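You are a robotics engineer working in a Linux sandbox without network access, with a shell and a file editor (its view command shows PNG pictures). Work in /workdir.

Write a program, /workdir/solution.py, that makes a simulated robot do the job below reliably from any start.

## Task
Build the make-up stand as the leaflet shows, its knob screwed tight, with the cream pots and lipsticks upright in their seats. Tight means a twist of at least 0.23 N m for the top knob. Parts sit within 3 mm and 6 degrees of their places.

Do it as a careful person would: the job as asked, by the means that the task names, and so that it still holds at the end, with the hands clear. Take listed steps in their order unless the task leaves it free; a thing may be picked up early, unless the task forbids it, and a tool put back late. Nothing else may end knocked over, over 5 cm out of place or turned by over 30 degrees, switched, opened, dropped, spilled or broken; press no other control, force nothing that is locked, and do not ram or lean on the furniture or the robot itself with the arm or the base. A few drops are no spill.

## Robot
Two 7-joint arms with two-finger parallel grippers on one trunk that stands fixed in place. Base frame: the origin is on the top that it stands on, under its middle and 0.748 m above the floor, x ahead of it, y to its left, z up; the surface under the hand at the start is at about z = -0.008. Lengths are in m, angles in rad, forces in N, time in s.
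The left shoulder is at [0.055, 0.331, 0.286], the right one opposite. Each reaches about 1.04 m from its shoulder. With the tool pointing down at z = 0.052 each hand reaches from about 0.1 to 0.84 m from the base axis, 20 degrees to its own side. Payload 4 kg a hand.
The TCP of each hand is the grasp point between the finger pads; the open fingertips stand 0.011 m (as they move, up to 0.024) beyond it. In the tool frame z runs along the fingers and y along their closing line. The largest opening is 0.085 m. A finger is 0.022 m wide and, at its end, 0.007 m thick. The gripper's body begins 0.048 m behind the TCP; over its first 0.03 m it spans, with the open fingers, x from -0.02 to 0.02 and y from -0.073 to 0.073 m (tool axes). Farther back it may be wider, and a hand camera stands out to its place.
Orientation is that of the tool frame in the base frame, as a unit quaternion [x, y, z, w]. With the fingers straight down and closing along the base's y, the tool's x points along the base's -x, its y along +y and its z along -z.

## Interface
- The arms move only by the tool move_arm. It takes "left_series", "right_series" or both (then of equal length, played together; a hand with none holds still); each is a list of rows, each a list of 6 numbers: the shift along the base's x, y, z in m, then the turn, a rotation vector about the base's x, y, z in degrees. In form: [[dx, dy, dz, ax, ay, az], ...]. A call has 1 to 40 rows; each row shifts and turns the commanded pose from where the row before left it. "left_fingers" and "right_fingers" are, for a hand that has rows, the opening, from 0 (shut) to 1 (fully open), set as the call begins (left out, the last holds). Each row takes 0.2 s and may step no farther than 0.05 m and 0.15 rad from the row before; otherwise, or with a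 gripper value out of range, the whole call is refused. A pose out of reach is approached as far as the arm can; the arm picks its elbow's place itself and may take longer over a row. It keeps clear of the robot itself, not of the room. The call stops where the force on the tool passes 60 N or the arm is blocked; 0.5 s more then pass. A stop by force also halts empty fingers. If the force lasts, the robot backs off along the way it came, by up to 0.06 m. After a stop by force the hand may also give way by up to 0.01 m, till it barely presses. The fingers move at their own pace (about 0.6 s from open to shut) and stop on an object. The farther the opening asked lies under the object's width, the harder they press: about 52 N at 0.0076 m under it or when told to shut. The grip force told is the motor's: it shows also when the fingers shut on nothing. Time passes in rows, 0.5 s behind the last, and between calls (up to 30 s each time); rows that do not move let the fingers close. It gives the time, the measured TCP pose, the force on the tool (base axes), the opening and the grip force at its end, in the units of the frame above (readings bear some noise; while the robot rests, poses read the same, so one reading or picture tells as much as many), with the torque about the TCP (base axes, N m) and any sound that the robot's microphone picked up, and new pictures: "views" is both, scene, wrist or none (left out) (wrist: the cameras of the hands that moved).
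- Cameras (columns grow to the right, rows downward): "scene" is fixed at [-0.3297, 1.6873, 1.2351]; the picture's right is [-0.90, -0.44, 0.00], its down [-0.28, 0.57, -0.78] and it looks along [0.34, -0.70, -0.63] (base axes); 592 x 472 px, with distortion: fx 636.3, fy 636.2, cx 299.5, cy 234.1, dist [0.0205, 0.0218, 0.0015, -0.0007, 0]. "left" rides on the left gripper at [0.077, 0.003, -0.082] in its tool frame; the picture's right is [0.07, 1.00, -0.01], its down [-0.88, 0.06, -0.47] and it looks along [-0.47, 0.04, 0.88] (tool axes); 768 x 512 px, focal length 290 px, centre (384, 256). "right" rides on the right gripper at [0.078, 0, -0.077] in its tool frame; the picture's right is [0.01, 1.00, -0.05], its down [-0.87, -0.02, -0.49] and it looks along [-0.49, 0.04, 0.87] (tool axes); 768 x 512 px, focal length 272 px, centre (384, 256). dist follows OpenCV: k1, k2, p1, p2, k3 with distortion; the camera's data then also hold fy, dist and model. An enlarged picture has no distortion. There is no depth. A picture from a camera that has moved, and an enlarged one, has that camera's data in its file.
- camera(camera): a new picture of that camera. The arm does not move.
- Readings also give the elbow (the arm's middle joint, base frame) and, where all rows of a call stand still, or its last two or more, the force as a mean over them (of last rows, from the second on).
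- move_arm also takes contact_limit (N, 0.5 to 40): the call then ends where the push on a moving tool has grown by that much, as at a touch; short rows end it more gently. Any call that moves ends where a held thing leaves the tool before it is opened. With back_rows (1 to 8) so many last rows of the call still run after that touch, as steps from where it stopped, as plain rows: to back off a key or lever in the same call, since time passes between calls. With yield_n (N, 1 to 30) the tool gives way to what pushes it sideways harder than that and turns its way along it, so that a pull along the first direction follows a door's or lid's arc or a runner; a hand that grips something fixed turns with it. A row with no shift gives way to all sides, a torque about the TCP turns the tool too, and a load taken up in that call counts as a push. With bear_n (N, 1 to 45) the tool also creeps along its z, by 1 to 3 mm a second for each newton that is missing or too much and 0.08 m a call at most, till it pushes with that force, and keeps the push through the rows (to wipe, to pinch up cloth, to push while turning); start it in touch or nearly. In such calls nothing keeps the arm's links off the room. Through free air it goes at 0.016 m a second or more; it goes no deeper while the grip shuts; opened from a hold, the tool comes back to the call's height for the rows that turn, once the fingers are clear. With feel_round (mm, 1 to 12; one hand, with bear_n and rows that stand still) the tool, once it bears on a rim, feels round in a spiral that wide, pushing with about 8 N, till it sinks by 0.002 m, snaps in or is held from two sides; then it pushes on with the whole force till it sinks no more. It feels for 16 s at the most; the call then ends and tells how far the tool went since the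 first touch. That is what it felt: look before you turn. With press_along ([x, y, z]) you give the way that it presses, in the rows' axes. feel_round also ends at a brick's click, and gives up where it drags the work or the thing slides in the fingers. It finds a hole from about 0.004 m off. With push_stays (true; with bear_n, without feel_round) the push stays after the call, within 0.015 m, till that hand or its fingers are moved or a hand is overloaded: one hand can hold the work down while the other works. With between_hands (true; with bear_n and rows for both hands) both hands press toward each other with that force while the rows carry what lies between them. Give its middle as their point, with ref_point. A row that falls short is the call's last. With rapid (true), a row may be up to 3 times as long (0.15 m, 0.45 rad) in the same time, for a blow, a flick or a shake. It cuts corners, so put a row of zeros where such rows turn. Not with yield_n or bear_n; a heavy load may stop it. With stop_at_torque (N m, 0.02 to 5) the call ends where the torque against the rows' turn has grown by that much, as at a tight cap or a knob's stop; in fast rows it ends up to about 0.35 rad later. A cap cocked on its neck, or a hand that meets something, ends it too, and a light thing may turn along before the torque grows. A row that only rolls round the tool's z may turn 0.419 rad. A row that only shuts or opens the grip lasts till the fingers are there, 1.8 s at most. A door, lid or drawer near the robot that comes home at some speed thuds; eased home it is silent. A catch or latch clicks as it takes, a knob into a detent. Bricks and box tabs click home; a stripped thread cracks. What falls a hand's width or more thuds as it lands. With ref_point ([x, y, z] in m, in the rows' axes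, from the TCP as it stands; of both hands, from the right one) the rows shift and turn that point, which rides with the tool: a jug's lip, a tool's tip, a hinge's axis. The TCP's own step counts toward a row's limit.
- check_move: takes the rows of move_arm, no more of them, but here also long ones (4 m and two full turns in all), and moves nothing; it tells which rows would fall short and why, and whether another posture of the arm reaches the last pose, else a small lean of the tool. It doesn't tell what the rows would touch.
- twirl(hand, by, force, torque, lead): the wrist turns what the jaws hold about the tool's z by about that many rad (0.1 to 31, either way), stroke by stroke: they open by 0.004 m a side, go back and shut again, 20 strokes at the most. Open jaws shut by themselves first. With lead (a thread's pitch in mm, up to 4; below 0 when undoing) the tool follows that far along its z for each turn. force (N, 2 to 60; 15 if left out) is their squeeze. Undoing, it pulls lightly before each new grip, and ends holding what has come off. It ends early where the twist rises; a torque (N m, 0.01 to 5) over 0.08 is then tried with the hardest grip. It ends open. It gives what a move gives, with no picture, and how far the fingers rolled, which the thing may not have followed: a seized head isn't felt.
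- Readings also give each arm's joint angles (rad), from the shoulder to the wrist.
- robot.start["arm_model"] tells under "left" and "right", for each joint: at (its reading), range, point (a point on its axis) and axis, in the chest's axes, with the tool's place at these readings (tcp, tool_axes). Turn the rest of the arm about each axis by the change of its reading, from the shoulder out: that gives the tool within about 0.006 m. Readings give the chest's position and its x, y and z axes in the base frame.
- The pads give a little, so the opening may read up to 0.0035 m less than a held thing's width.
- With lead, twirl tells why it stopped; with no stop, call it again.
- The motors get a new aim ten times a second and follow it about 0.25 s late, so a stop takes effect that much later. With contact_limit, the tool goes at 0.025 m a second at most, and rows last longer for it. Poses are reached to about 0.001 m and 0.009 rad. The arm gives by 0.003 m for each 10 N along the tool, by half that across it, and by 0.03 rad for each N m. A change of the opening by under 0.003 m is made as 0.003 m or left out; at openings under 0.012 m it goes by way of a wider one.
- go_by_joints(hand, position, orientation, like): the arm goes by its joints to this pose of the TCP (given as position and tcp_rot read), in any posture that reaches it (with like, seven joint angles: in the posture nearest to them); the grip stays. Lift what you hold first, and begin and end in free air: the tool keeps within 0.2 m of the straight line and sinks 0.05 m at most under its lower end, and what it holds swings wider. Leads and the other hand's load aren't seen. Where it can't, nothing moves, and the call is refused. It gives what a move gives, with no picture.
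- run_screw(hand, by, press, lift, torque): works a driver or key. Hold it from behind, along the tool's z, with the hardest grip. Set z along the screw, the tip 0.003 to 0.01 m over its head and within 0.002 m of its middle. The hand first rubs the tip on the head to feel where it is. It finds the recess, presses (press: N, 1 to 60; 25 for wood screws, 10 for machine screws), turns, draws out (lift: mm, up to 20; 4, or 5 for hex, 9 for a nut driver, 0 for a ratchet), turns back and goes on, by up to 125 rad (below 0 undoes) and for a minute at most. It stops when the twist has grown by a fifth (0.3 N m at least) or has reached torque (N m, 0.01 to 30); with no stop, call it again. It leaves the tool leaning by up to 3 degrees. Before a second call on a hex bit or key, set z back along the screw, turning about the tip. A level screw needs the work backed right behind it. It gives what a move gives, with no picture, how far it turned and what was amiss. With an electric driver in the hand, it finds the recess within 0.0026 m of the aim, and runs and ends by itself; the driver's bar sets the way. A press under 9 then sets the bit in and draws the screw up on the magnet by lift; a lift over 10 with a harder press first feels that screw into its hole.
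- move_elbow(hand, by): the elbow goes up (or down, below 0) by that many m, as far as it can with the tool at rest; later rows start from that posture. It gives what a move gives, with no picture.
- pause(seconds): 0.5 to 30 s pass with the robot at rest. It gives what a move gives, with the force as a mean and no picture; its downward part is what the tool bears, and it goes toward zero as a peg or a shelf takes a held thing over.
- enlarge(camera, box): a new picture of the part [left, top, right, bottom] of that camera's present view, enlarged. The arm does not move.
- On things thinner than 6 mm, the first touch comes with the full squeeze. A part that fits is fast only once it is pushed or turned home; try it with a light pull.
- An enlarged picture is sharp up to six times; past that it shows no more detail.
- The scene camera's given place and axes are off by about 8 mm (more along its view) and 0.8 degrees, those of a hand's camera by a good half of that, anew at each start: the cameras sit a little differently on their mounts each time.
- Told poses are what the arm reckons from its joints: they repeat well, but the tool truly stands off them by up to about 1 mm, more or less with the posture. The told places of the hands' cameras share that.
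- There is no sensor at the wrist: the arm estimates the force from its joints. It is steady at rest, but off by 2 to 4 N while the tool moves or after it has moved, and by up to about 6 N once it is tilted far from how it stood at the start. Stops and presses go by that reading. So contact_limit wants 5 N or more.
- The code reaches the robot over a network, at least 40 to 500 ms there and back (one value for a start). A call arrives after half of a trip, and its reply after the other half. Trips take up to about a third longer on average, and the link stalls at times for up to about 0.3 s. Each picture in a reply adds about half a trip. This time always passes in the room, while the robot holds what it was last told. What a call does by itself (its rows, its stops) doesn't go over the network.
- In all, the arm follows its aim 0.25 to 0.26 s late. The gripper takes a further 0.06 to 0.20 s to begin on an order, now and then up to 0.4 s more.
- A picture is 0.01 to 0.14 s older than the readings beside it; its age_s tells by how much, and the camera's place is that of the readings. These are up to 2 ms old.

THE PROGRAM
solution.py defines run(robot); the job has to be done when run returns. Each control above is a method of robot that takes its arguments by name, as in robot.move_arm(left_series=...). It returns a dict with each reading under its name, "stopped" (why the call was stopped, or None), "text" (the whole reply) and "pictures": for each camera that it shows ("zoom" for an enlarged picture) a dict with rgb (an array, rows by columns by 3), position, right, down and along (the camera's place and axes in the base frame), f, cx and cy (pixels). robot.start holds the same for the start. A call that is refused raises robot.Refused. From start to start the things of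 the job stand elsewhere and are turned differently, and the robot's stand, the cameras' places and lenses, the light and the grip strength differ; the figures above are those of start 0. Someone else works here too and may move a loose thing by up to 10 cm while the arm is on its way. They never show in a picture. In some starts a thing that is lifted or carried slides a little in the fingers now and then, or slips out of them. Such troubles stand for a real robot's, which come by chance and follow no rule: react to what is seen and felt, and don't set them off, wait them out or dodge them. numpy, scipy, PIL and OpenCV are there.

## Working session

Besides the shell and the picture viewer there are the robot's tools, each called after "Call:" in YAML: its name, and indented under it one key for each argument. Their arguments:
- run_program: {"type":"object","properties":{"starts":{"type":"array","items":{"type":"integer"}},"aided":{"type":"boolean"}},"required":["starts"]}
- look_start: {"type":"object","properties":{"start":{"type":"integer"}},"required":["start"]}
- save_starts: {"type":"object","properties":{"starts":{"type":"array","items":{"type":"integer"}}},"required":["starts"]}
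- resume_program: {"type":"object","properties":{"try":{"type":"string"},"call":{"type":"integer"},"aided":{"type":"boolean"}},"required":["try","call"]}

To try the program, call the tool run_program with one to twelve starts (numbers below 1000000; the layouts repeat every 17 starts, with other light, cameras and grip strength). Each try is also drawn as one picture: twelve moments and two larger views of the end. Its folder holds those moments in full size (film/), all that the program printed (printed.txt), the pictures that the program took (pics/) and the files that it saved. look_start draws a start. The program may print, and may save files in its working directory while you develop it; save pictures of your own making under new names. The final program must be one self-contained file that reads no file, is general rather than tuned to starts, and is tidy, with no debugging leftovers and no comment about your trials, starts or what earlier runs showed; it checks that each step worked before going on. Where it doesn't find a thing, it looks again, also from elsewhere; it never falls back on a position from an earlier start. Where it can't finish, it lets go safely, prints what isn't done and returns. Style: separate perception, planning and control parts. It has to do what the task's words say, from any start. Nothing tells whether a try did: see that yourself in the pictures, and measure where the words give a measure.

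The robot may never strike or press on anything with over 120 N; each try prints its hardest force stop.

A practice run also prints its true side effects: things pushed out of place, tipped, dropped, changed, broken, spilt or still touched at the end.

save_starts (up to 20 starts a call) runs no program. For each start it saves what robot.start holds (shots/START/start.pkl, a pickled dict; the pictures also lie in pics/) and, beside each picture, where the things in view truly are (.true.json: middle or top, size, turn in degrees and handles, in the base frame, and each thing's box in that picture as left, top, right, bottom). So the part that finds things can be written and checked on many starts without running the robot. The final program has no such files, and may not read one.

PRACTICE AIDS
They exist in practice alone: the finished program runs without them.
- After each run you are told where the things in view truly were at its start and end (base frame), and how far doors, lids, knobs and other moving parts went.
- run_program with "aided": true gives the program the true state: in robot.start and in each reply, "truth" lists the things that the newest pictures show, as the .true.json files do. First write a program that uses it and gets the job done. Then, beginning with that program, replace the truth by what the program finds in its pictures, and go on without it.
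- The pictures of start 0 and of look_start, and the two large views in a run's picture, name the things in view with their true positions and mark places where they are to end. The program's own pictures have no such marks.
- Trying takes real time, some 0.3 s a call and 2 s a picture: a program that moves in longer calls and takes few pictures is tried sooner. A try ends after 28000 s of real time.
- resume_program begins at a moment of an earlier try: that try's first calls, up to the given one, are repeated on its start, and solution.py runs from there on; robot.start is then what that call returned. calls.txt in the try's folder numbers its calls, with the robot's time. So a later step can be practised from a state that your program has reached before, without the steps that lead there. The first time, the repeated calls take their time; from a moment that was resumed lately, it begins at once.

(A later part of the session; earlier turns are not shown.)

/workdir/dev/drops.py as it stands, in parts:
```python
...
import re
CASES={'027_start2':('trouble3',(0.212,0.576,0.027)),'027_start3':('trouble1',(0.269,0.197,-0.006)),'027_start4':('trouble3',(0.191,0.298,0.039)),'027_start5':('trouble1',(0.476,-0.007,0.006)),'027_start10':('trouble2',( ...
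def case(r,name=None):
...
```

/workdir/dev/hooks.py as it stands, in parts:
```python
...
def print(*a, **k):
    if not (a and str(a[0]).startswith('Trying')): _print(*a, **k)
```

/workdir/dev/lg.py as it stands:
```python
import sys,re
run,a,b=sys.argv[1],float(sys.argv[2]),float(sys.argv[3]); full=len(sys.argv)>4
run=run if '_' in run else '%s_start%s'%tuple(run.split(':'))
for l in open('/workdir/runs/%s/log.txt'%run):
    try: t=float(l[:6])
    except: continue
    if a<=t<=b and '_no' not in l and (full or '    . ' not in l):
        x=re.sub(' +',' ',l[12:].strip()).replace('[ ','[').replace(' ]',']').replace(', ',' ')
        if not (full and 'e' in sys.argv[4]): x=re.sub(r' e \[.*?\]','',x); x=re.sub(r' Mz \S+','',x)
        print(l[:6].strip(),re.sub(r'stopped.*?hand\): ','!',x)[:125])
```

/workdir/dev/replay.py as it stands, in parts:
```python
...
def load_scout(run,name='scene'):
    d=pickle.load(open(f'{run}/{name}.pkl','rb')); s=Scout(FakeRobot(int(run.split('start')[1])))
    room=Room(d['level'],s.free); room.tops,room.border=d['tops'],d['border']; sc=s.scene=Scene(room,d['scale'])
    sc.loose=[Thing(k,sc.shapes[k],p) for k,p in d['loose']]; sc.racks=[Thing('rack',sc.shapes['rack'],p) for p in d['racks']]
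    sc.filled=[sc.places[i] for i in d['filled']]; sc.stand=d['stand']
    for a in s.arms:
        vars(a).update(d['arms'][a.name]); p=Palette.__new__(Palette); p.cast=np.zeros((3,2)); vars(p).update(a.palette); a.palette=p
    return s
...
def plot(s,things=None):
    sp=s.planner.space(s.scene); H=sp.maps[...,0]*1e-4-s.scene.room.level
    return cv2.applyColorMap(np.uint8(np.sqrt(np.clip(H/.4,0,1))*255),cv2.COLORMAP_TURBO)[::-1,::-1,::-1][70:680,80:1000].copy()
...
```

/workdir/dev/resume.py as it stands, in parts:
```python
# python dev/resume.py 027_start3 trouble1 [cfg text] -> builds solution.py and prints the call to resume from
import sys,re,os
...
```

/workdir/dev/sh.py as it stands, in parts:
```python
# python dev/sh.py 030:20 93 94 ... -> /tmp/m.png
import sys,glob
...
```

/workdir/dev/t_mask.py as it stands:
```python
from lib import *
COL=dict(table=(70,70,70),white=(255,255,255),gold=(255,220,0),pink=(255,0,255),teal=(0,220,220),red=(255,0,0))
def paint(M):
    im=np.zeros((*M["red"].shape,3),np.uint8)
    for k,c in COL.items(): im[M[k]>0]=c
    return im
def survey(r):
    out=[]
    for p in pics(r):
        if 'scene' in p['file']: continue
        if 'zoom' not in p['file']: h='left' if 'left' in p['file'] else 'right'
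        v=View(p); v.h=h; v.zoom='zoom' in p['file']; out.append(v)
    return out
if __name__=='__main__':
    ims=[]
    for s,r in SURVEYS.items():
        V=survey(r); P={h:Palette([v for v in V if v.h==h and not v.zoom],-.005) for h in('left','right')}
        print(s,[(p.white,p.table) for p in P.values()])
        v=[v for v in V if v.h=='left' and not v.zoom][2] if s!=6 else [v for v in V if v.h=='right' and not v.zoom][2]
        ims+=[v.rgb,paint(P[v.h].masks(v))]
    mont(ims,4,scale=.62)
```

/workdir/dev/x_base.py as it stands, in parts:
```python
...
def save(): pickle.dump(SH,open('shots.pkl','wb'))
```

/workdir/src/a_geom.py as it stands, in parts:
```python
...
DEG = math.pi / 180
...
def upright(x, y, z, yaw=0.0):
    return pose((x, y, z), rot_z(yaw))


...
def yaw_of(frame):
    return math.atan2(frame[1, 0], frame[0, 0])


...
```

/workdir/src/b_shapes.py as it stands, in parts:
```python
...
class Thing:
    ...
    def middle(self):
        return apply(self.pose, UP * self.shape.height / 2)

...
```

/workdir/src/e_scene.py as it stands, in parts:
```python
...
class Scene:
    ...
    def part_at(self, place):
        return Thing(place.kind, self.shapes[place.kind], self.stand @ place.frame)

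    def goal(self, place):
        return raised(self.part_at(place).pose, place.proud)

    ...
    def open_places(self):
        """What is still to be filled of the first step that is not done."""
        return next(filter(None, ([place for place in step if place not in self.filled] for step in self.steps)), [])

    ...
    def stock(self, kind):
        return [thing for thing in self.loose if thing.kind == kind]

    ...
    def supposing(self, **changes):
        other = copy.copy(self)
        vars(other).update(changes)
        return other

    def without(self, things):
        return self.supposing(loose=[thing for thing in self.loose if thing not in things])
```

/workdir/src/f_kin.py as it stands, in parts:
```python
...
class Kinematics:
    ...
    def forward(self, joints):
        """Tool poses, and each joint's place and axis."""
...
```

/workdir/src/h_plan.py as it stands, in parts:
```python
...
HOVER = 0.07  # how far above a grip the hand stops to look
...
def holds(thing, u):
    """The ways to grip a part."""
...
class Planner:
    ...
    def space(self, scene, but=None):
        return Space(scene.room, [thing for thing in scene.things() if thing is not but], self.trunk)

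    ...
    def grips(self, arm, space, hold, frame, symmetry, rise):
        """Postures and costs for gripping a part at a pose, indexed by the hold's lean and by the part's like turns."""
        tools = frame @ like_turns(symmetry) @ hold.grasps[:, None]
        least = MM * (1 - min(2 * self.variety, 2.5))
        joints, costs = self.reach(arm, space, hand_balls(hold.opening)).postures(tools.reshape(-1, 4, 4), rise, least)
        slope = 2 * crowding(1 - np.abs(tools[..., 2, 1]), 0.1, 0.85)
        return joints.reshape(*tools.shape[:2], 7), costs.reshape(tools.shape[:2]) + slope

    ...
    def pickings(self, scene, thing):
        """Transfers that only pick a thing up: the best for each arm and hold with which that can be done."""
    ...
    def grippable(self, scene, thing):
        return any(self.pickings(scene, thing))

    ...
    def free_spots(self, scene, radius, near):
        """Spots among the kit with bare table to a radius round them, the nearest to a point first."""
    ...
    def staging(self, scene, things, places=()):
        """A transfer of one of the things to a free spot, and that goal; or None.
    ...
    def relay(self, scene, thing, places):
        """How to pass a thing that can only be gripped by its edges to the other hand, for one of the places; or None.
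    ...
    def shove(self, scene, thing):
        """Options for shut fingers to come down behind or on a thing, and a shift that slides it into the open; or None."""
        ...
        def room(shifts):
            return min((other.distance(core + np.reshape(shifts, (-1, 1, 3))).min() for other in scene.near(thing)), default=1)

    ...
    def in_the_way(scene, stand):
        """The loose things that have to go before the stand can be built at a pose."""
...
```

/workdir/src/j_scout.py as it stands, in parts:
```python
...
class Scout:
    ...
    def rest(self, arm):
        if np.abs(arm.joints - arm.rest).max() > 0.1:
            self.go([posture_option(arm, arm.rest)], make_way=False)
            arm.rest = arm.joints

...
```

```bash
cd /workdir && cat src/g_space.py src/e_scene.py
```

```text
# =====================================================================================
# Planning: free room, postures and routes
# =====================================================================================

# The robot's camera mast, as rods of (one end, the other, radius).
MAST = [((0, 0, 0), (0, 0, 0.03), 0.053), ((-0.1, 0, 0.08), (0.045, 0, 0.08), 0.033), ((0, 0, 0.09), (-0.27, 0, 1.09), 0.028)]


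class Space:
    """The room left free by what stands on the table, known or not, and by rods that stand for the robot.

    It is kept as maps of the greatest height within several distances of each spot.
    """

    STEP, UNIT = Room.STEP / 2, 0.1 * MM
    RINGS = np.array([0, 1, 2, 3, 4, 6, 8, 10, 13, 16, 20, 25, 31, 38, 46])

    def __init__(self, room, things, rods=()):
        self.level, self.rods = room.level, list(rods)
        self.maps = self._room_maps(room, room.changes).copy()
        for thing in things:
            low, patch = self._thing_maps(thing.shape, thing.pose.tobytes())
            window = self.maps[low[0]:, low[1]:][:len(patch), :patch.shape[1]]
            np.maximum(window, patch[:len(window), :window.shape[1]], out=window)

    @classmethod
    def _spread(cls, heights):
        maps = [np.int16(heights / cls.UNIT)]
        for inner, ring in zip(cls.RINGS, cls.RINGS[1:]):
            source, more = (maps[0], ring) if ring <= 4 else (maps[-1], ring - inner)
            maps.append(cv2.dilate(source, np.uint8(np.hypot(*np.mgrid[-more:more + 1, -more:more + 1]) <= more + 0.3)))
        return cv2.merge(maps)

    @classmethod
    @functools.lru_cache(1)
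    def _room_maps(cls, room, _changes):
        return cls._spread((room.heights() + np.float32(room.level)).repeat(2, 0).repeat(2, 1))

    @classmethod
    @functools.lru_cache(100)
    def _thing_maps(cls, shape, pose_bytes):
        """The first cell of a window round a thing, and the maps within it."""
        frame = np.frombuffer(pose_bytes).reshape(4, 4)
        cells = (apply(frame, shape.corners)[:, :2] - Room.CORNER) / cls.STEP
        low = np.maximum(cells.min(0).astype(int) - cls.RINGS[-1], 0)
        heights = np.full(np.ptp(cells, axis=0).astype(int) + 2 * cls.RINGS[-1] + 2, -1.0)
        for solid in shape.solids:
            corners = apply(frame, solid.corners)
            covered = np.argwhere(fill(np.zeros(heights.shape, np.uint8), (corners[:, :2] - Room.CORNER) / cls.STEP - low, 1))
            if tilt_of(frame) < 3 * DEG:
                spots = np.c_[(covered + low) * cls.STEP + Room.CORNER, np.full(len(covered), corners[:, 2].mean())]
                covered = covered[solid.distance(apply(inverse(frame), spots)) < 0]
            np.maximum.at(heights, tuple(covered.T), corners[:, 2].max())
        return low, cls._spread(heights)

    def with_rods(self, rods):
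        space = copy.copy(self)
        space.rods = self.rods + list(rods)
        return space

    def tops(self, points):
        """The greatest height within each of the rings round the points."""
        cells = np.clip(((points[..., :2] - Room.CORNER) / self.STEP).round(), 0, np.array(self.maps.shape[:2]) - 1).astype(int)
        return self.maps[cells[..., 0], cells[..., 1]] * np.float32(self.UNIT)

    def top_within(self, points, distance):
        return self.tops(points)[..., min(np.searchsorted(self.RINGS * self.STEP, distance), len(self.RINGS) - 1)]

    def clearance(self, centres, radii):
        """The least gap that each set of balls leaves."""
        above = np.maximum(np.float32(centres[..., 2:]) - self.tops(centres), 0)
        gaps = np.sqrt((above ** 2 + np.float32(np.r_[0, self.RINGS[:-1] + 0.5] * self.STEP) ** 2).min(-1))
        for start, end, radius in self.rods:
            along, away = np.subtract(end, start), centres - start
            share = np.clip(away @ along / (along @ along), 0, 1)
            gaps = np.minimum(gaps, norm(away - share[..., None] * along) - radius)
        return (gaps - radii).min(-1)

    def hand_clearance(self, tools, balls):
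        return self.clearance(balls[:, :3] @ tools[:, :3, :3].transpose(0, 2, 1) + tools[:, None, :3, 3], balls[:, 3])


def crowding(gaps, least, ample):
    """A cost that grows from nothing at an ample gap to one at the least, and is endless below that."""
    return np.where(gaps < least, np.inf, np.clip((ample - gaps) / (ample - least), 0, 1) ** 2)


class Reach:
    """Where an arm can go in a space with a hand and load that are given as balls."""

    SWIVELS = (0, 0.35, -0.35, 0.7, -0.7)
    LEAST_MARGINS = np.array([0.15, 0.06, 0.15, 0.05, 0.15, 0.06, 0.2])
    RUNG, CEILING = 0.04, 0.5
    ABOVE_POST, ABOVE_PARTS = 0.19, 0.085

    def __init__(self, kinematics, space, balls):
        self.kinematics, self.space, self.balls = kinematics, space, balls

    def _arm_clearance(self, places):
        shoulder, elbow, wrist = self.kinematics.shoulder, places[:, None, 3], places[:, None, 5]
        upper = shoulder + np.linspace(0.5, 1, 5)[:, None] * (elbow - shoulder)
        lower = elbow + np.linspace(0.15, 1, 6)[:, None] * (wrist - elbow)
        return self.space.clearance(np.concatenate([upper, lower], axis=1), 0.068)

    def clearance(self, joints):
        tools, places, _ = self.kinematics.forward(joints)
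        return np.minimum(self._arm_clearance(places), self.space.hand_clearance(tools, self.balls))

    def _strain(self, joints, slack=0.0):
        """A cost for being near the joints' limits, a stretched elbow or wrist, or obstacles with the arm."""
        return crowding(self.kinematics.margins(joints) + slack, self.LEAST_MARGINS, self.LEAST_MARGINS + 0.25).sum(1) + \
            crowding(joints[:, 3] + slack, 0.3, 0.7) + crowding(np.abs(joints[:, 5]) + slack, 0.15, 0.4) + \
            crowding(self._arm_clearance(self.kinematics.forward(joints)[1]) + slack / 10, 0.012, 0.04)

    def postures(self, targets, rise=0.0, least=MM):
        """The best posture for each tool pose from which the tool can also go up by rise, and its cost."""
        room, slack = 2 * crowding(self.space.hand_clearance(targets, self.balls), least, least + 0.012), 10 * max(MM - least, 0)
        joints, costs = np.zeros((len(targets), 7)), np.full(len(targets), np.inf)
        for swivel in self.SWIVELS:
            index = np.flatnonzero(room + abs(swivel) < costs)
            if not len(index):
                continue
            low, reached = self.kinematics.solve(targets[index], swivel)
            cost = room[index] + abs(swivel) + np.where(reached, self._strain(low, slack), np.inf)
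            if rise:
                high, reached = self.kinematics.follow(low, raised(targets[index], rise), 5)
                cost += np.where(reached & (np.abs(high - low).max(1) < 1.2), self._strain(high, slack) / 2, np.inf)
            better = cost < costs[index]
            joints[index[better]], costs[index[better]] = low[better], cost[better]
        return joints, costs

    def straight(self, joints, shift, least=MM):
        """The posture after a straight move of the tool, or None if the arm cannot make it."""
        tool, joints = self.kinematics.forward(joints[None])[0], joints[None]
        least = min(least, self.clearance(joints)[0] - MM)
        for share in np.linspace(0, 1, math.ceil(norm(shift) / 0.02) + 1)[1:]:
            joints, reached = self.kinematics.follow(joints, shifted(tool, share * shift), 2)
            if not reached[0] or self.kinematics.margins(joints).min() < 0.02 or joints[0, 3] < 0.2 or \
                    self.clearance(joints)[0] < least:
                return None
        return joints[0]

    def _ladder(self, joints):
        """The posture and those straight above it."""
        rungs = [joints]
        for _ in np.arange(self.kinematics.forward(joints[None])[0][0, 2, 3] + self.RUNG, self.CEILING, self.RUNG):
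            higher = self.straight(rungs[-1], self.RUNG * UP)
            if higher is None:
                break
            rungs.append(higher)
        return rungs

    def _margins(self, joints, least, floor=ABOVE_PARTS):
        """How much clearer and higher the postures are than a swing needs, which stays above what may have been moved."""
        tools = self.kinematics.forward(joints)[0]
        lowest = (tools[:, 2, :3] @ self.balls[:, :3].T + tools[:, 2, 3:] - self.balls[:, 3]).min(1)
        return np.minimum(lowest - self.space.level - floor, self.clearance(joints) - least)

    def _free(self, start, end, *needs):
        """Whether a swing is free. From an end that is short of margin it has to lead to more."""
        path = np.linspace(start, end, 4 * int(np.abs(end - start).max() / 0.2) + 5)
        for part in (path[::4], path):
            margins, places = self._margins(part, *needs), self.kinematics.forward(part)[0][:, :3, 3]
            excused = np.min([margins[i] - MM + 0.2 * norm(places - places[i]) for i in (0, -1)], axis=0)
            if (margins < np.minimum(excused, 0)).any():
                return False
        return True

    def route(self, start, end, rest, low=False):
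        """Postures that lead from above start to above end by turning the joints evenly, or None."""
        ups, downs = self._ladder(start), self._ladder(end)
        for needs in ((0.022, 0.0 if low else self.ABOVE_POST), (0.022, self.ABOVE_PARTS), (0.008, self.ABOVE_PARTS)):
            firsts, lasts = (np.flatnonzero(self._margins(np.array(rungs), *needs) > 0) for rungs in (ups, downs))
            for first, last in sorted(itertools.product(firsts, lasts), key=sum):
                if self._free(ups[first], downs[last], *needs):
                    return [ups[first], downs[last]]
        return self._detour(ups[-1], downs[-1], rest)

    def _detour(self, start, end, rest):
        """A route by way of postures that are scattered round and between its ends and the arm's rest, or None."""
        chance, corners = np.random.default_rng(0), np.array([start, end, rest])
        scattered = np.vstack([(chance.dirichlet([0.5] * 3, (150, 7)) * corners.T).sum(-1),
                               corners.repeat(50, 0) + chance.normal(0, 0.2, (150, 7))])
        scattered = scattered[self._strain(scattered) < np.inf]
        for least in (0.012, 0.004):
            stops = scattered[self._margins(scattered, least) > 0]
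            firsts, lasts = ([home] + [stop for stop in stops[np.argsort(norm(stops - home))[:60:2]] if self._free(home, stop, least)]
                             for home in (start, end))
            ways = [[start, first, last, end] for first, last in itertools.product(firsts, lasts)]
            for way in sorted(ways, key=lambda way: np.abs(np.diff(way, axis=0)).max(1).sum())[:200]:
                if self._free(way[1], way[2], least):
                    return way
        return None


def arm_rods(kinematics, joints):
    """An arm at a posture, as rods."""
    tool, places, _ = (value[0] for value in kinematics.forward(joints[None]))
    palm, camera, tips = apply(tool, [(0, 0, -0.07), (0.07, 0, -0.125), (0, 0, -0.01)])
    return [(kinematics.shoulder, places[3], 0.075), (places[3], places[5], 0.068), (places[5], palm, 0.075),
            (palm, camera, 0.055), (palm, tips, 0.05)]


# =====================================================================================
# Perception: what is known of the work place
# =====================================================================================

class Place:
    """Where a part belongs, in the foot's frame, and on which part.

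    entry is how far above that it meets the stand first; proud is how far above that it rests until screwed down.
    """

    def __init__(self, kind, frame, carrier=None, entry=0.0, proud=0.0):
        self.kind, self.frame, self.carrier, self.entry, self.proud = kind, frame, carrier, entry, proud


def leaflet_steps(shapes, u):
    """The places that each step of the leaflet fills."""
    foot = Place("foot", pose())

    def on_post(kind, height, proud=0.0):
        return Place(kind, pose(UP * height * u), foot, (STUD_TOP - height) * u, proud * u)

    def on_tier(kind, tier, frames, entry):
        return [Place(kind, tier.frame @ frame, tier, (entry - TIER_FLOOR) * u) for frame in frames]

    large, small = on_post("large tier", FOOT_TOP), on_post("small tier", FOOT_TOP + HUB_TOP + SLEEVE_TOP)
    return [[foot], [large],
            on_tier("long divider", large, shapes["large tier"].slots, HUB_TOP),
            on_tier("pot", large, shapes["large tier"].seats, 11.5),
            [on_post("sleeve", FOOT_TOP + HUB_TOP)], [small],
            on_tier("short divider", small, shapes["small tier"].slots, HUB_TOP),
            [on_post("knob", FOOT_TOP + 2 * HUB_TOP + SLEEVE_TOP, proud=7.0)],
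            on_tier("lipstick", small, shapes["small tier"].seats, 19.5)]


class Scene:
    """The room, the loose parts, and the stand with the places on it that are filled."""

    def __init__(self, room, scale):
        self.room, self.unit, self.shapes = room, scale * MM, kit_shapes(scale)
        self.steps = leaflet_steps(self.shapes, self.unit)
        self.places = [place for step in self.steps for place in step]
        self.knob_place = next(place for place in self.places if place.proud)
        self.loose, self.racks, self.filled, self.last_seen = [], [], [], []
        self.post = Place("post", pose(), entry=STUD_TOP * self.unit)
        self.stand, self.post_yaw, self.stand_sure = pose(), 0.0, False

    def part_at(self, place):
        return Thing(place.kind, self.shapes[place.kind], self.stand @ place.frame)

    def goal(self, place):
        return raised(self.part_at(place).pose, place.proud)

    def sits_well(self, thing, place):
        """Whether a thing is at its place. It cannot be deeper than that, however it may seem."""
        goal = thing.at(self.goal(place))
        off = np.maximum(thing.middle - goal.middle, [-1, -1, -1.5 * MM])
        return norm(off) < 3 * MM and abs(thing.middle[2] - goal.middle[2]) < 4 * MM and \
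            any(gap(thing.pose, like)[1] < 6 * DEG for like in goal.pose @ like_turns(thing.shape.symmetry or 180))

    def open_places(self):
        """What is still to be filled of the first step that is not done."""
        return next(filter(None, ([place for place in step if place not in self.filled] for step in self.steps)), [])

    def built(self, but=None):
        return [self.part_at(place) for place in self.filled if place is not but]

    def things(self):
        return self.loose + self.racks + self.built()

    def near(self, thing):
        """The other things that may hide some of a thing."""
        return [other for other in self.things() if other is not thing and
                norm(other.middle - thing.middle) < other.shape.bound + thing.shape.bound + 0.1]

    def stock(self, kind):
        return [thing for thing in self.loose if thing.kind == kind]

    def missing(self, loads):
        """How many parts of each kind are neither built in, nor held, nor known to be somewhere."""
        return Counter(place.kind for place in self.places if place not in self.filled) - \
            Counter(thing.kind for thing in self.loose + loads)

    def take_in(self, thing):
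        """Adds a part. The rack under a divider is of the table's colour, so it is assumed rather than seen."""
        for place in self.open_places() if self.filled else []:
            if place.kind == thing.kind and self.sits_well(thing, place):
                return self.filled.append(place)
        self.loose.append(thing)
        self.room.explain(thing.corners)
        if "divider" in thing.kind and not thing.tipped and not self.filled:
            thing.pose = raised(thing.pose, max(self.room.level + 4 * MM - thing.pose[2, 3], 0))
            self.racks.append(Thing("rack", self.shapes["rack"], upright(*thing.middle[:2], self.room.level, yaw_of(thing.pose))))
            self.room.explain(self.racks[-1].corners)

    def lose(self, things):
        self.loose = [thing for thing in self.loose if thing not in things]
        self.last_seen += things

    def settled(self, thing):
        """The thing resting squarely on the table, if it seems to. A divider does so only on its face."""
        axes = thing.pose[:3, :3]
        if norm(axes[2] - axes[2].round()) > 10 * DEG or ("divider" in thing.kind and abs(axes[2, 1]) < 0.5):
            return thing
        axes = rot(np.cross(axes @ axes[2].round(), UP)) @ axes
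        resting = thing.at(pose((*thing.middle[:2], self.room.level)) @ thing.shape.resting(axes))
        return resting if thing.middle[2] < resting.middle[2] + 5 * MM else thing

    def anchors(self, place):
        """The built parts that tell where a place is: its tier, or else the topmost disc and the post."""
        if place.carrier.kind != "foot":
            return [place.carrier]
        return [[other for other in self.filled if other.kind in DISC_RADII][-1]] + [self.post] * (self.knob_place not in self.filled)

    def telling_corners(self, anchor):
        """The corners of as much of a built part as needs to be seen."""
        corners = self.part_at(anchor).corners
        return corners[corners[:, 2] > self.stand[2, 3] + 0.1] if anchor is self.post else corners

    def sight_stand(self, anchor, place, view, turns=None, least=0.55):
        """Moves the stand to where a view shows a built part, most exactly at a place. Tells whether it shows it.

        turns are angles by which it may have turned. The post shows its turn only from straight above.
        """
        part, turnable = self.part_at(anchor), "tier" in anchor.kind or (anchor is self.post and turns)
        others = self.built(but=self.places[0] if anchor is self.post else anchor) + self.loose
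        doubt, reach = [0.003, 0.003, 0.001, 0.004, 0.004], 6 * MM
        if anchor is self.post:
            part, doubt, reach = part.at(upright(*part.pose[:3, 3], self.post_yaw)), [0.001, 0.001, 0.0001, 0.0005, 0.0005], 3 * MM
        start = slide(turned(part, (turns or (-3, 0, 3)) if turnable else [0]), view, others, reach)
        fit = Fit(start, [view], [*doubt, 0.05 if turnable else 0.0005], others, reach / 2, spacing=fine_spacing(part))
        shot("stand", view, part, fit, others)  #dev
        if fit.quality > least:
            frame, point = fit.pose @ inverse(anchor.frame), place.frame[:3, 3] + UP * place.entry
            self.stand = upright(*apply(frame, point), yaw_of(frame)) @ pose(-point)
            self.post_yaw = yaw_of(frame) if anchor is self.post else self.post_yaw
        self.stand_sure = fit.quality > least or (anchor is self.post and (not turns or fit.count < 40))
        return self.stand_sure

    def supposing(self, **changes):
        other = copy.copy(self)
        vars(other).update(changes)
        return other

    def without(self, things):
        return self.supposing(loose=[thing for thing in self.loose if thing not in things])
```

```bash
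cd /workdir/dev && cat > tmp.py <<'E'
from replay import *
import time
run='/workdir/runs/041_start51'
for nm in ('trouble3','end'):
    s=load_scout(run,nm); sc=s.scene; P=s.planner
    t=sc.stock('long divider')[0]
    print(nm,t.middle,yaw_of(t.pose)/DEG,t.tipped,[sc.places.index(p) for p in sc.open_places()])
    pk=list(P.pickings(sc,t)); print([(p.arm.name,round(p.cost,1),p.hold.plunge) for p in pk])
    print('spots',np.round(P.free_spots(sc.without([t]),t.shape.radius,t.middle),2))
    print('relay',P.relay(sc,t,sc.open_places()) is not None)
    print('staging',P.staging(sc,[t],sc.open_places()) is not None)
    print('shove',P.shove(sc,t) is not None)
from PIL import Image
Image.fromarray(plot(s)).save('/tmp/m.png')
E
python tmp.py; cat ../runs/041_start51/printed.txt | tail -5
```

```text
trouble3 [0.55  0.751 0.013] 179.97654843577632 False [4]
[('left', np.float64(0.7), 0.0)]
spots [[ 0.46  0.69 -0.01]
 [ 0.4   0.75 -0.01]
 [ 0.52  0.75 -0.01]
 [ 0.46  0.48 -0.01]]
relay False
staging False
shove True
end [0.55  0.751 0.013] 179.97654843577632 False [4]
[('left', np.float64(0.3), 0.0)]
spots [[ 0.46  0.69 -0.01]
 [ 0.4   0.75 -0.01]
 [ 0.52  0.75 -0.01]
 [ 0.46  0.48 -0.01]]
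relay False
staging False
shove True
Not done: 1 x long divider, 4 x pot, 1 x sleeve, 1 x small tier, 4 x short divider, 1 x knob, 4 x lipstick, tightening the knob
t 684 cpu 100 rss 388
```

View /workdir/runs/041_start51/film.png

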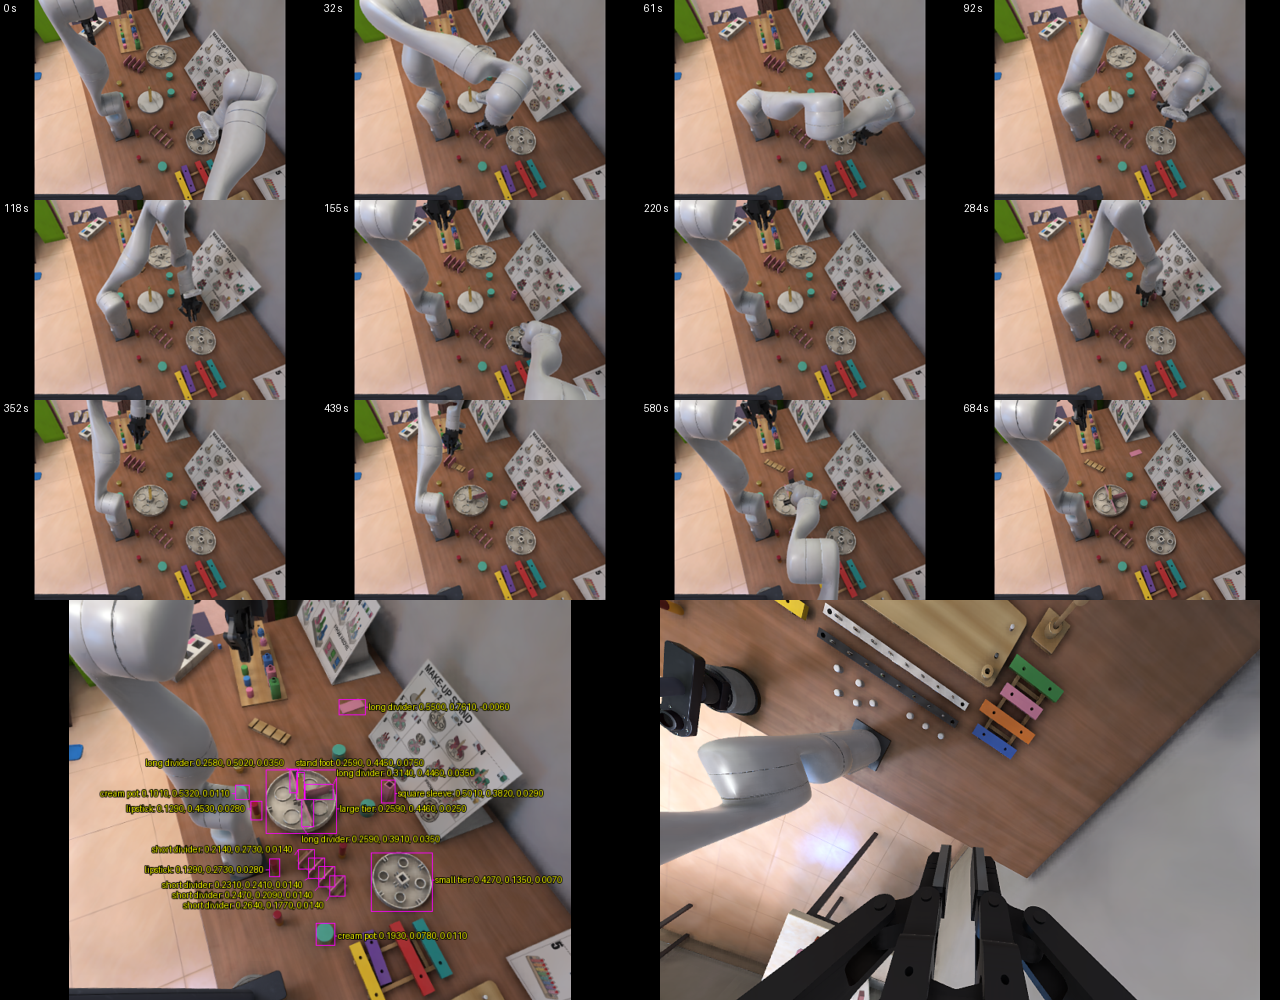

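View /tmp/m.png

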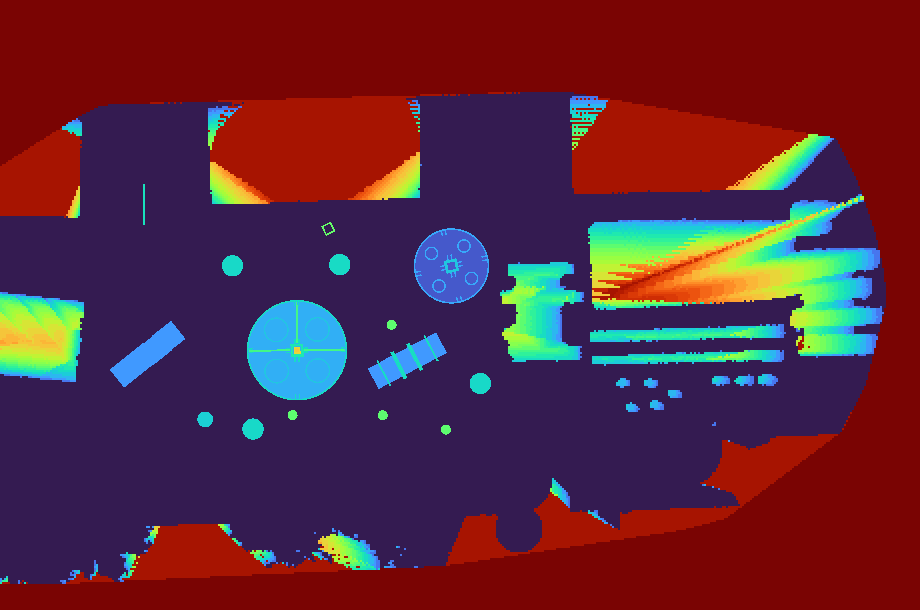

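```bash
cd /workdir/dev && cat > tmp.py <<'E'
from replay import *
import time
run='/workdir/runs/041_start51'
for nm in ('trouble1','trouble2','trouble3'):
    s=load_scout(run,nm); sc=s.scene; P=s.planner
    print(nm, sc.stand[:3,3], yaw_of(sc.stand)/DEG,[sc.places.index(p) for p in sc.open_places()])
    t=sc.part_at(sc.places[4]); h=holds(t,sc.unit)[0]
    for k in (2,3,4,5):
      for a in s.arms:
        c=P.grips(a,P.space(sc),h,sc.goal(sc.places[k]),2,HOVER)[1]
        print(k,sc.part_at(sc.places[k]).middle.round(3),a.name,c.min(1).round(1))
E
python tmp.py; python lg.py 041:51 200 240 | cut -c1-150 | head -20
```

```text
trouble1 [ 0.258  0.445 -0.009] 0.29435238061122143 [2, 3, 4, 5]
2 [0.313 0.446 0.033] left [inf inf 0.5 inf inf 0.  0.  inf inf]
2 [0.313 0.446 0.033] right [inf inf inf inf inf inf inf inf inf]
3 [0.257 0.501 0.033] left [0.4 0.4 0.5 inf inf 0.1 0.  0.  0. ]
3 [0.257 0.501 0.033] right [inf inf inf inf inf inf inf inf inf]
4 [0.203 0.445 0.033] left [inf inf inf inf inf inf inf inf inf]
4 [0.203 0.445 0.033] right [inf inf inf inf inf inf inf inf inf]
5 [0.258 0.39  0.033] left [inf inf inf inf inf inf inf inf inf]
5 [0.258 0.39  0.033] right [0.4 0.  0.2 inf inf 0.7 0.4 0.  0.4]
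trouble2 [ 0.258  0.445 -0.008] 0.5239458561642274 [3, 4, 5]
2 [0.314 0.446 0.034] left [inf inf 2.  inf inf 1.7 1.7 inf inf]
2 [0.314 0.446 0.034] right [inf inf inf inf inf inf inf inf inf]
3 [0.258 0.5   0.034] left [0.4 0.4 0.5 inf inf 0.1 0.  0.  0. ]
3 [0.258 0.5   0.034] right [inf inf inf inf inf inf inf inf inf]
4 [0.203 0.445 0.034] left [inf inf inf inf inf inf inf inf inf]
4 [0.203 0.445 0.034] right [inf inf inf inf inf inf inf inf inf]
5 [0.259 0.39  0.034] left [inf inf inf inf inf inf inf inf inf]
5 [0.259 0.39  0.034] right [0.4 0.  0.2 inf inf 0.6 0.3 0.  0.4]
trouble3 [ 0.259  0.445 -0.008] 0.6283987421646834 [4]
2 [0.314 0.446 0.034] left [inf inf 2.  inf inf 1.7 1.7 inf inf]
2 [0.314 0.446 0.034] right [inf inf inf inf inf inf inf inf inf]
3 [0.258 0.5   0.034] left [2.  2.  2.  inf inf 1.8 1.7 1.7 1.7]
3 [0.258 0.5   0.034] right [inf inf inf inf inf inf inf inf inf]
4 [0.203 0.444 0.034] left [inf inf inf inf inf inf inf inf inf]
4 [0.203 0.444 0.034] right [inf inf inf inf inf inf inf inf inf]
5 [0.259 0.39  0.034] left [inf inf inf inf inf inf inf inf 3.7]
5 [0.259 0.39  0.034] right [2.  1.7 1.7 inf inf 2.3 2.  1.7 2. ]
222.7 search 20 {} 2 0
227.8 search 22 {} 1 0
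232.2 search 24 {} 0 0
232.2 found pot [0.428 0.574 0.013] yaw 161 tilt 0.5 [np.float64(0.99)]
232.2 found small tier [0.427 0.136 0.006] yaw -167 tilt 0.2 [np.float64(0.99)]
232.2 found sleeve [0.501 0.382 0.029] yaw 116 tilt 0.3 [np.float64(0.98)]
232.2 found long divider [0.261 0.728 0.02] yaw -141 tilt 0.5 [np.float64(0.98)]
232.2 found large tier [0.441 0.755 0.007] yaw -90 tilt 0.2 [np.float64(0.98)]
232.2 found short divider [0.262 0.177 0.014] yaw -152 tilt 1.9 [np.float64(0.97)]
232.2 found long divider [0.239 0.758 0.017] yaw -142 tilt 0.4 [np.float64(0.97)]
232.2 found foot [0.258 0.446 0.075] yaw 91 tilt 0.2 [np.float64(0.94)]
232.2 found long divider [0.284 0.701 0.018] yaw -142 tilt 0.9 [np.float64(0.94)]
232.2 found lipstick [0.129 0.454 0.028] yaw 103 tilt 0.5 [np.float64(0.94)]
232.2 found long divider [0.217 0.786 0.017] yaw -142 tilt 0.4 [np.float64(0.94)]
232.2 found short divider [0.229 0.242 0.014] yaw -153 tilt 3.7 [np.float64(0.94)]
232.2 found lipstick [0.1 0.147 0.028] yaw 45 tilt 0.6 [np.float64(0.94)]
232.2 found pot [0.39 0.455 0.012] yaw -164 tilt 0.9 [np.float64(0.93)]
232.2 found short divider [0.212 0.271 0.012] yaw -152 tilt 0.4 [np.float64(0.93)]
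232.2 found short divider [0.246 0.209 0.014] yaw -152 tilt 3.0 [np.float64(0.92)]
232.2 found lipstick [0.128 0.274 0.028] yaw 77 tilt 0.2 [np.float64(0.92)]
```

```bash
cd /workdir/dev && python lg.py 041:51 230 238 | cut -c1-150 | grep -i site; for r in ../runs/0[23]*_start{0,17,34,51,102,119,136,153,170,187,204,221}; do [ -f $r/log.txt ] && echo $r $(grep -a "SITE\|END" $r/log.txt | cut -c1-70); done
```

```text
237.8 site fails at long divider 4.0 3
237.8 site fails at long divider 6.0 2
237.8 site [0.54 -0.02 -0.009] 0.0 inf
237.8 site fails at long divider 3.0 3
237.8 site [0.54 -0.02 -0.009] 0.7853981633974484 inf
237.8 site fails at long divider 3.0 3
237.8 site [0.26 0.42 -0.009] 0.0 inf
237.8 site fails at long divider 3.0 3
237.8 site [0.26 0.42 -0.009] 0.7853981633974484 inf
237.8 site fails at long divider 7.0 2
237.8 site [0.36 0.32 -0.009] 0.0 inf
237.8 site fails at long divider 4.0 3
237.8 site [0.36 0.32 -0.009] 0.7853981633974484 inf
237.8 site fails at long divider 6.0 2
237.8 site [0.26 0.5 -0.009] 0.0 inf
237.8 site fails at long divider 3.0 3
237.8 site [0.26 0.5 -0.009] 0.7853981633974484 inf
237.8 site fails at long divider 4.0 3
237.8 site [0.32 0.38 -0.009] 0.0 inf
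237.8 site fails at long divider 7.0 2
237.8 site [0.32 0.38 -0.009] 0.7853981633974484 inf
237.8 site fails at long divider 4.0 3
237.8 site [0.46 0.34 -0.009] 0.0 inf
237.8 site fails at long divider 7.0 2
237.8 site [0.46 0.34 -0.009] 0.7853981633974484 inf
237.8 site fails at long divider 7.0 2
237.8 site [0.36 0.42 -0.009] 0.0 inf
237.8 site fails at pot 5.2 2
237.8 site [0.36 0.42 -0.009] 0.7853981633974484 inf
237.8 site fails at long divider 4.0 3
237.8 site [0.3 0.46 -0.009] 0.0 inf
237.8 site fails at long divider 4.0 3
237.8 site [0.3 0.46 -0.009] 0.7853981633974484 inf
237.8 site fails at long divider 8.0 2
237.8 site [0.4 0.36 -0.009] 0.0 inf
237.8 site fails at long divider 5.0 3
237.8 site [0.4 0.36 -0.009] 0.7853981633974484 inf
237.8 site fails at long divider 5.0 3
237.8 site [0.44 0.4 -0.009] 0.0 inf
237.8 site fails at long divider 8.0 2
237.8 site [0.44 0.4 -0.009] 0.7853981633974484 inf
237.8 SITE [0.258 0.446 -0.009] 1.5961083222999168
../runs/021_start0
../runs/024_start204 213.9 86.2 SITE [ 0.36 0.32 -0.008] 0.0
../runs/026_start221 176.5 49.8 SITE [ 0.36 0.32 -0.008] 0.0
```

```bash
cd /workdir/dev && cat > tmp.py <<'E'
from replay import *
import time
run='/workdir/runs/041_start51'
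s=load_scout(run,'scene'); sc=s.scene; P=s.planner
print('scale',sc.unit, [ (a.name,a.rest.round(2), a.kinematics.forward(a.rest[None])[0][0,:3,3]) for a in s.arms])
for spot in ([.36,.32],[.4,.36],[.32,.38],[.36,.26],[.34,.2],[.32,.1]):
  for yaw in (0,22,45,67):
    st=upright(*spot,sc.room.level,yaw*DEG)
    cl=P.in_the_way(sc,st)
    s2=sc.without(cl+sc.stock('foot')+sc.stock('large tier')).supposing(stand=st,filled=sc.places[:6])
    t=s2.part_at(sc.places[4]); h=holds(t,sc.unit)[0]
    out=[]
    for k in (2,3,4,5):
      out.append([round(float(P.grips(a,P.space(s2.supposing(filled=[p for p in s2.filled if p is not sc.places[k]])),h,s2.goal(sc.places[k]),2,HOVER)[1].min()),1) for a in s.arms])
    print(spot,yaw,[c.kind for c in cl],out,[P.grippable(s2,s2.part_at(sc.places[k])) for k in (2,3,4,5)])
E
python tmp.py; cat ../src/f_kin.py | sed -n 50,82p
```

```text
scale 0.0010043310209527634 [('left', array([-1.05, -0.07,  0.  ,  1.45,  0.  ,  1.76,  0.  ]), array([0.2  , 0.573, 0.456])), ('right', array([-1.05, -0.07,  0.  ,  1.45,  0.  ,  1.76,  1.58]), array([ 0.2  , -0.572,  0.456]))]
[0.36, 0.32] 0 ['lipstick'] [[inf, inf], [0.0, inf], [inf, 0.0], [0.0, 0.0]] [False, True, True, True]
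[0.36, 0.32] 22 ['lipstick'] [[0.0, inf], [0.1, inf], [inf, 0.0], [0.0, 0.0]] [True, True, True, True]
[0.36, 0.32] 45 ['lipstick'] [[0.0, inf], [inf, inf], [1.9, 0.0], [0.0, 0.0]] [True, False, True, True]
[0.36, 0.32] 67 ['lipstick'] [[0.0, inf], [inf, inf], [0.0, 0.2], [0.0, inf]] [True, False, True, True]
[0.4, 0.36] 0 ['sleeve', 'pot'] [[inf, inf], [0.0, inf], [inf, 1.2], [0.0, 0.0]] [False, True, True, True]
[0.4, 0.36] 22 ['sleeve', 'pot'] [[inf, inf], [0.0, inf], [inf, 0.0], [0.0, 0.0]] [False, True, True, True]
[0.4, 0.36] 45 ['sleeve', 'pot'] [[inf, inf], [0.5, inf], [0.9, 0.0], [0.0, inf]] [False, True, True, True]
[0.4, 0.36] 67 ['sleeve', 'pot'] [[0.0, inf], [2.0, inf], [0.1, 0.2], [inf, inf]] [True, True, True, False]
[0.32, 0.38] 0 ['pot'] [[0.0, inf], [0.0, inf], [inf, inf], [0.3, 0.0]] [True, True, False, True]
[0.32, 0.38] 22 ['pot'] [[0.0, inf], [0.0, inf], [inf, 1.3], [0.0, 0.0]] [True, True, True, True]
[0.32, 0.38] 45 ['pot'] [[0.0, inf], [inf, inf], [inf, 0.0], [0.0, 0.0]] [True, False, True, True]
[0.32, 0.38] 67 ['pot'] [[0.0, inf], [inf, inf], [inf, 0.2], [0.0, inf]] [True, False, True, True]
[0.36, 0.26] 0 ['small tier', 'short divider', 'short divider', 'short divider', 'lipstick', 'rack', 'rack', 'rack'] [[0.0, inf], [0.0, inf], [inf, 0.0], [0.0, 0.0]] [True, True, True, True]
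[0.36, 0.26] 22 ['small tier', 'short divider', 'short divider', 'short divider', 'lipstick', 'rack', 'rack', 'rack'] [[0.0, inf], [1.0, inf], [inf, 0.0], [0.0, 0.0]] [True, True, True, True]
[0.36, 0.26] 45 ['small tier', 'short divider', 'short divider', 'short divider', 'lipstick', 'rack', 'rack', 'rack'] [[0.0, inf], [inf, 0.4], [0.6, 0.0], [0.0, 0.0]] [True, True, True, True]
[0.36, 0.26] 67 ['small tier', 'short divider', 'short divider', 'short divider', 'lipstick', 'rack', 'rack', 'rack'] [[0.0, inf], [inf, 0.0], [0.0, 0.2], [0.0, 0.0]] [True, True, True, True]
[0.34, 0.2] 0 ['small tier', 'short divider', 'short divider', 'short divider', 'lipstick', 'rack', 'rack', 'rack'] [[0.0, 0.0], [0.1, 0.3], [inf, 0.0], [0.0, 0.0]] [True, True, True, True]
[0.34, 0.2] 22 ['small tier', 'short divider', 'short divider', 'short divider', 'lipstick', 'rack', 'rack', 'rack'] [[0.0, 0.1], [inf, 0.0], [1.3, 0.0], [0.0, 0.0]] [True, True, True, True]
[0.34, 0.2] 45 ['small tier', 'short divider', 'short divider', 'short divider', 'lipstick', 'rack', 'rack', 'rack'] [[0.0, 0.6], [inf, 0.0], [0.0, 0.1], [0.0, 0.0]] [True, True, True, True]
[0.34, 0.2] 67 ['small tier', 'short divider', 'short divider', 'short divider', 'lipstick', 'rack', 'rack', 'rack'] [[0.0, 0.9], [inf, 0.0], [0.0, 0.4], [0.0, 0.0]] [True, True, True, True]
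[0.32, 0.1] 0 ['small tier', 'short divider', 'pot', 'rack', 'rack'] [[0.0, 0.0], [0.5, 0.0], [1.3, 0.0], [inf, inf]] [True, True, True, False]
[0.32, 0.1] 22 ['small tier', 'short divider', 'pot', 'rack', 'rack'] [[0.0, 0.0], [1.8, 0.0], [1.3, 1.3], [inf, inf]] [True, True, True, False]
[0.32, 0.1] 45 ['small tier', 'short divider', 'pot', 'rack', 'rack'] [[0.0, 0.0], [inf, 0.0], [inf, inf], [inf, inf]] [True, True, False, False]
[0.32, 0.1] 67 ['small tier', 'short divider', 'pot', 'rack', 'rack'] [[0.0, 0.0], [1.4, 0.0], [inf, inf], [inf, inf]] [True, True, False, False]
            joints += np.clip((columns @ np.linalg.solve(gram, error[..., None]))[..., 0], -0.5, 0.5)

    def solve(self, targets, swivel):
        """Postures for the targets with the elbow swung sideways from its highest place by swivel."""
        reach = targets[:, :3, 3] - self.hand * targets[:, :3, 2] - self.shoulder
        length = np.clip(norm(reach), 0.15, self.upper + self.lower - 0.005)
        along = unit(reach)
        side = unit(np.cross(UP, along))
        out = np.cross(along, side) * math.cos(swivel) + side * math.sin(swivel)
        ahead = (length ** 2 + self.upper ** 2 - self.lower ** 2) / (2 * length)
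        elbow = along * ahead[:, None] + out * np.sqrt(np.maximum(self.upper ** 2 - ahead ** 2, 0))[:, None]
        hinge = unit(np.cross(elbow, along))
        upper, lower = unit(elbow), unit(along * length[:, None] - elbow)
        forearm = np.stack([np.cross(hinge, lower), hinge, lower], axis=2)
        shoulder = self._ball_joint(np.stack([np.cross(hinge, upper), hinge, upper], axis=2), 2)
        wrist = self._ball_joint(forearm.transpose(0, 2, 1) @ targets[:, :3, :3] @ self.tool_at_zero.T, 0)
        bend = np.arccos(np.clip((upper * lower).sum(1), -1, 1))
        joints, reached = self.follow(np.c_[shoulder, bend, wrist] * self.signs, targets)
        return wrap(joints), reached

    @staticmethod
    def _ball_joint(axes, small):
        """Turns about z, y and z that give the axes, the one at index small within a quarter turn."""
        angles = np.c_[np.arctan2(axes[:, 1, 2], axes[:, 0, 2]), np.arccos(np.clip(axes[:, 2, 2], -1, 1)),
                       np.arctan2(axes[:, 2, 1], -axes[:, 2, 0])]
        other = wrap(angles * [1, -1, 1] + [math.pi, 0, math.pi])
        return np.where(np.abs(angles[:, [small]]) > math.pi / 2, other, angles)

    def margins(self, joints):
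        """How far each joint is from the end of its range."""
        return np.minimum(joints - self.limits[:, 0], self.limits[:, 1] - joints)
```

```bash
cd /workdir/dev && ls; grep -a "SET DOWN\|SITE\|TROUBLE\|END" ../runs/024_start204/log.txt ../runs/026_start221/log.txt | cut -c1-150; ls ../runs/*/scene.pkl | wc -l; ls ../runs/*/scene.pkl | sed 's/.*start\([0-9]*\).*/\1/' | awk '{print $1%17}' | sort -n | uniq -c | tr '\n' ';'
```

```text
build.py
cal12.pkl
data.py
dims.py
drops.py
ed.py
final_v1.py
hooks.py
lg.py
lib.py
log.txt
mont.py
pots.py
replay.py
resume.py
sh.py
showfit.py
slides.py
slipstat.py
sm.py
svcal0.pkl
svcal1.pkl
svcal2.pkl
svcal3.pkl
svcal4.pkl
svcal5.pkl
svcal6.pkl
svcal7.pkl
svcal8.pkl
t_cal.py
t_cal2.py
t_col.py
t_det.py
t_diff.py
t_dims.py
t_dims2.py
t_div.py
t_div2.py
t_fit.py
t_flip.py
t_hand.py
t_hand2.py
t_kin.py
t_mask.py
t_pot.py
t_pot2.py
t_relay.py
t_site.py
t_slid.py
t_stray.py
t_survey.py
t_why.py
tmp.py
tr.py
why.py
x_base.py
x_close.py
x_doubt.py
x_drop.py
x_end.py
x_explore.py
x_grip.py
x_hand.py
x_job.py
x_manip.py
x_manip2.py
x_manip3.py
x_manip4.py
x_resume.py
x_survey.py
../runs/024_start204/log.txt: 213.9  86.2 SITE [ 0.36   0.32  -0.008] 0.0
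../runs/024_start204/log.txt: 264.9  89.1 SET DOWN left lipstick [ 0.31   0.12  -0.008]
../runs/024_start204/log.txt: 301.9  90.8 SET DOWN left foot [ 0.36   0.32  -0.008]
../runs/024_start204/log.txt: 509.2 103.4 TROUBLE the long divider slipped out of the fingers
../runs/024_start204/log.txt: 627.9 118.4 TROUBLE no hand has room to move the long divider
../runs/024_start204/log.txt: 627.9 118.4 TROUBLE no hand has room to move the long divider
../runs/024_start204/log.txt: 627.9 118.5 TROUBLE no hand has room to move the long divider
../runs/024_start204/log.txt: 627.9 118.5 TROUBLE no hand has room to move the long divider
../runs/024_start204/log.txt: 627.9 118.5 TROUBLE no hand has room to move the long divider
../runs/026_start221/log.txt: 176.5  49.8 SITE [ 0.36   0.32  -0.008] 0.0
../runs/026_start221/log.txt: 206.5  52.4 SET DOWN left lipstick [ 0.31   0.12  -0.008]
../runs/026_start221/log.txt: 233.4  53.6 SET DOWN left foot [ 0.36   0.32  -0.008]
../runs/026_start221/log.txt: 945.8  94.8 TROUBLE the short divider does not go into its place
../runs/026_start221/log.txt: 945.8  94.8 SET DOWN right short divider [ 0.4    0.15  -0.008]
../runs/026_start221/log.txt: 957.8  95.1 TROUBLE something is in the way where the short divider was to stand
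../runs/026_start221/log.txt: 957.8  95.1 SET DOWN right short divider [ 0.46   0.12  -0.008]
96
      4 0;      4 1;      7 2;      6 3;      8 4;      6 5;      6 6;      6 7;      7 8;      8 9;      6 10;      7 11;      3 12;      6 13;      4 14;      5 15;      3 16;
```

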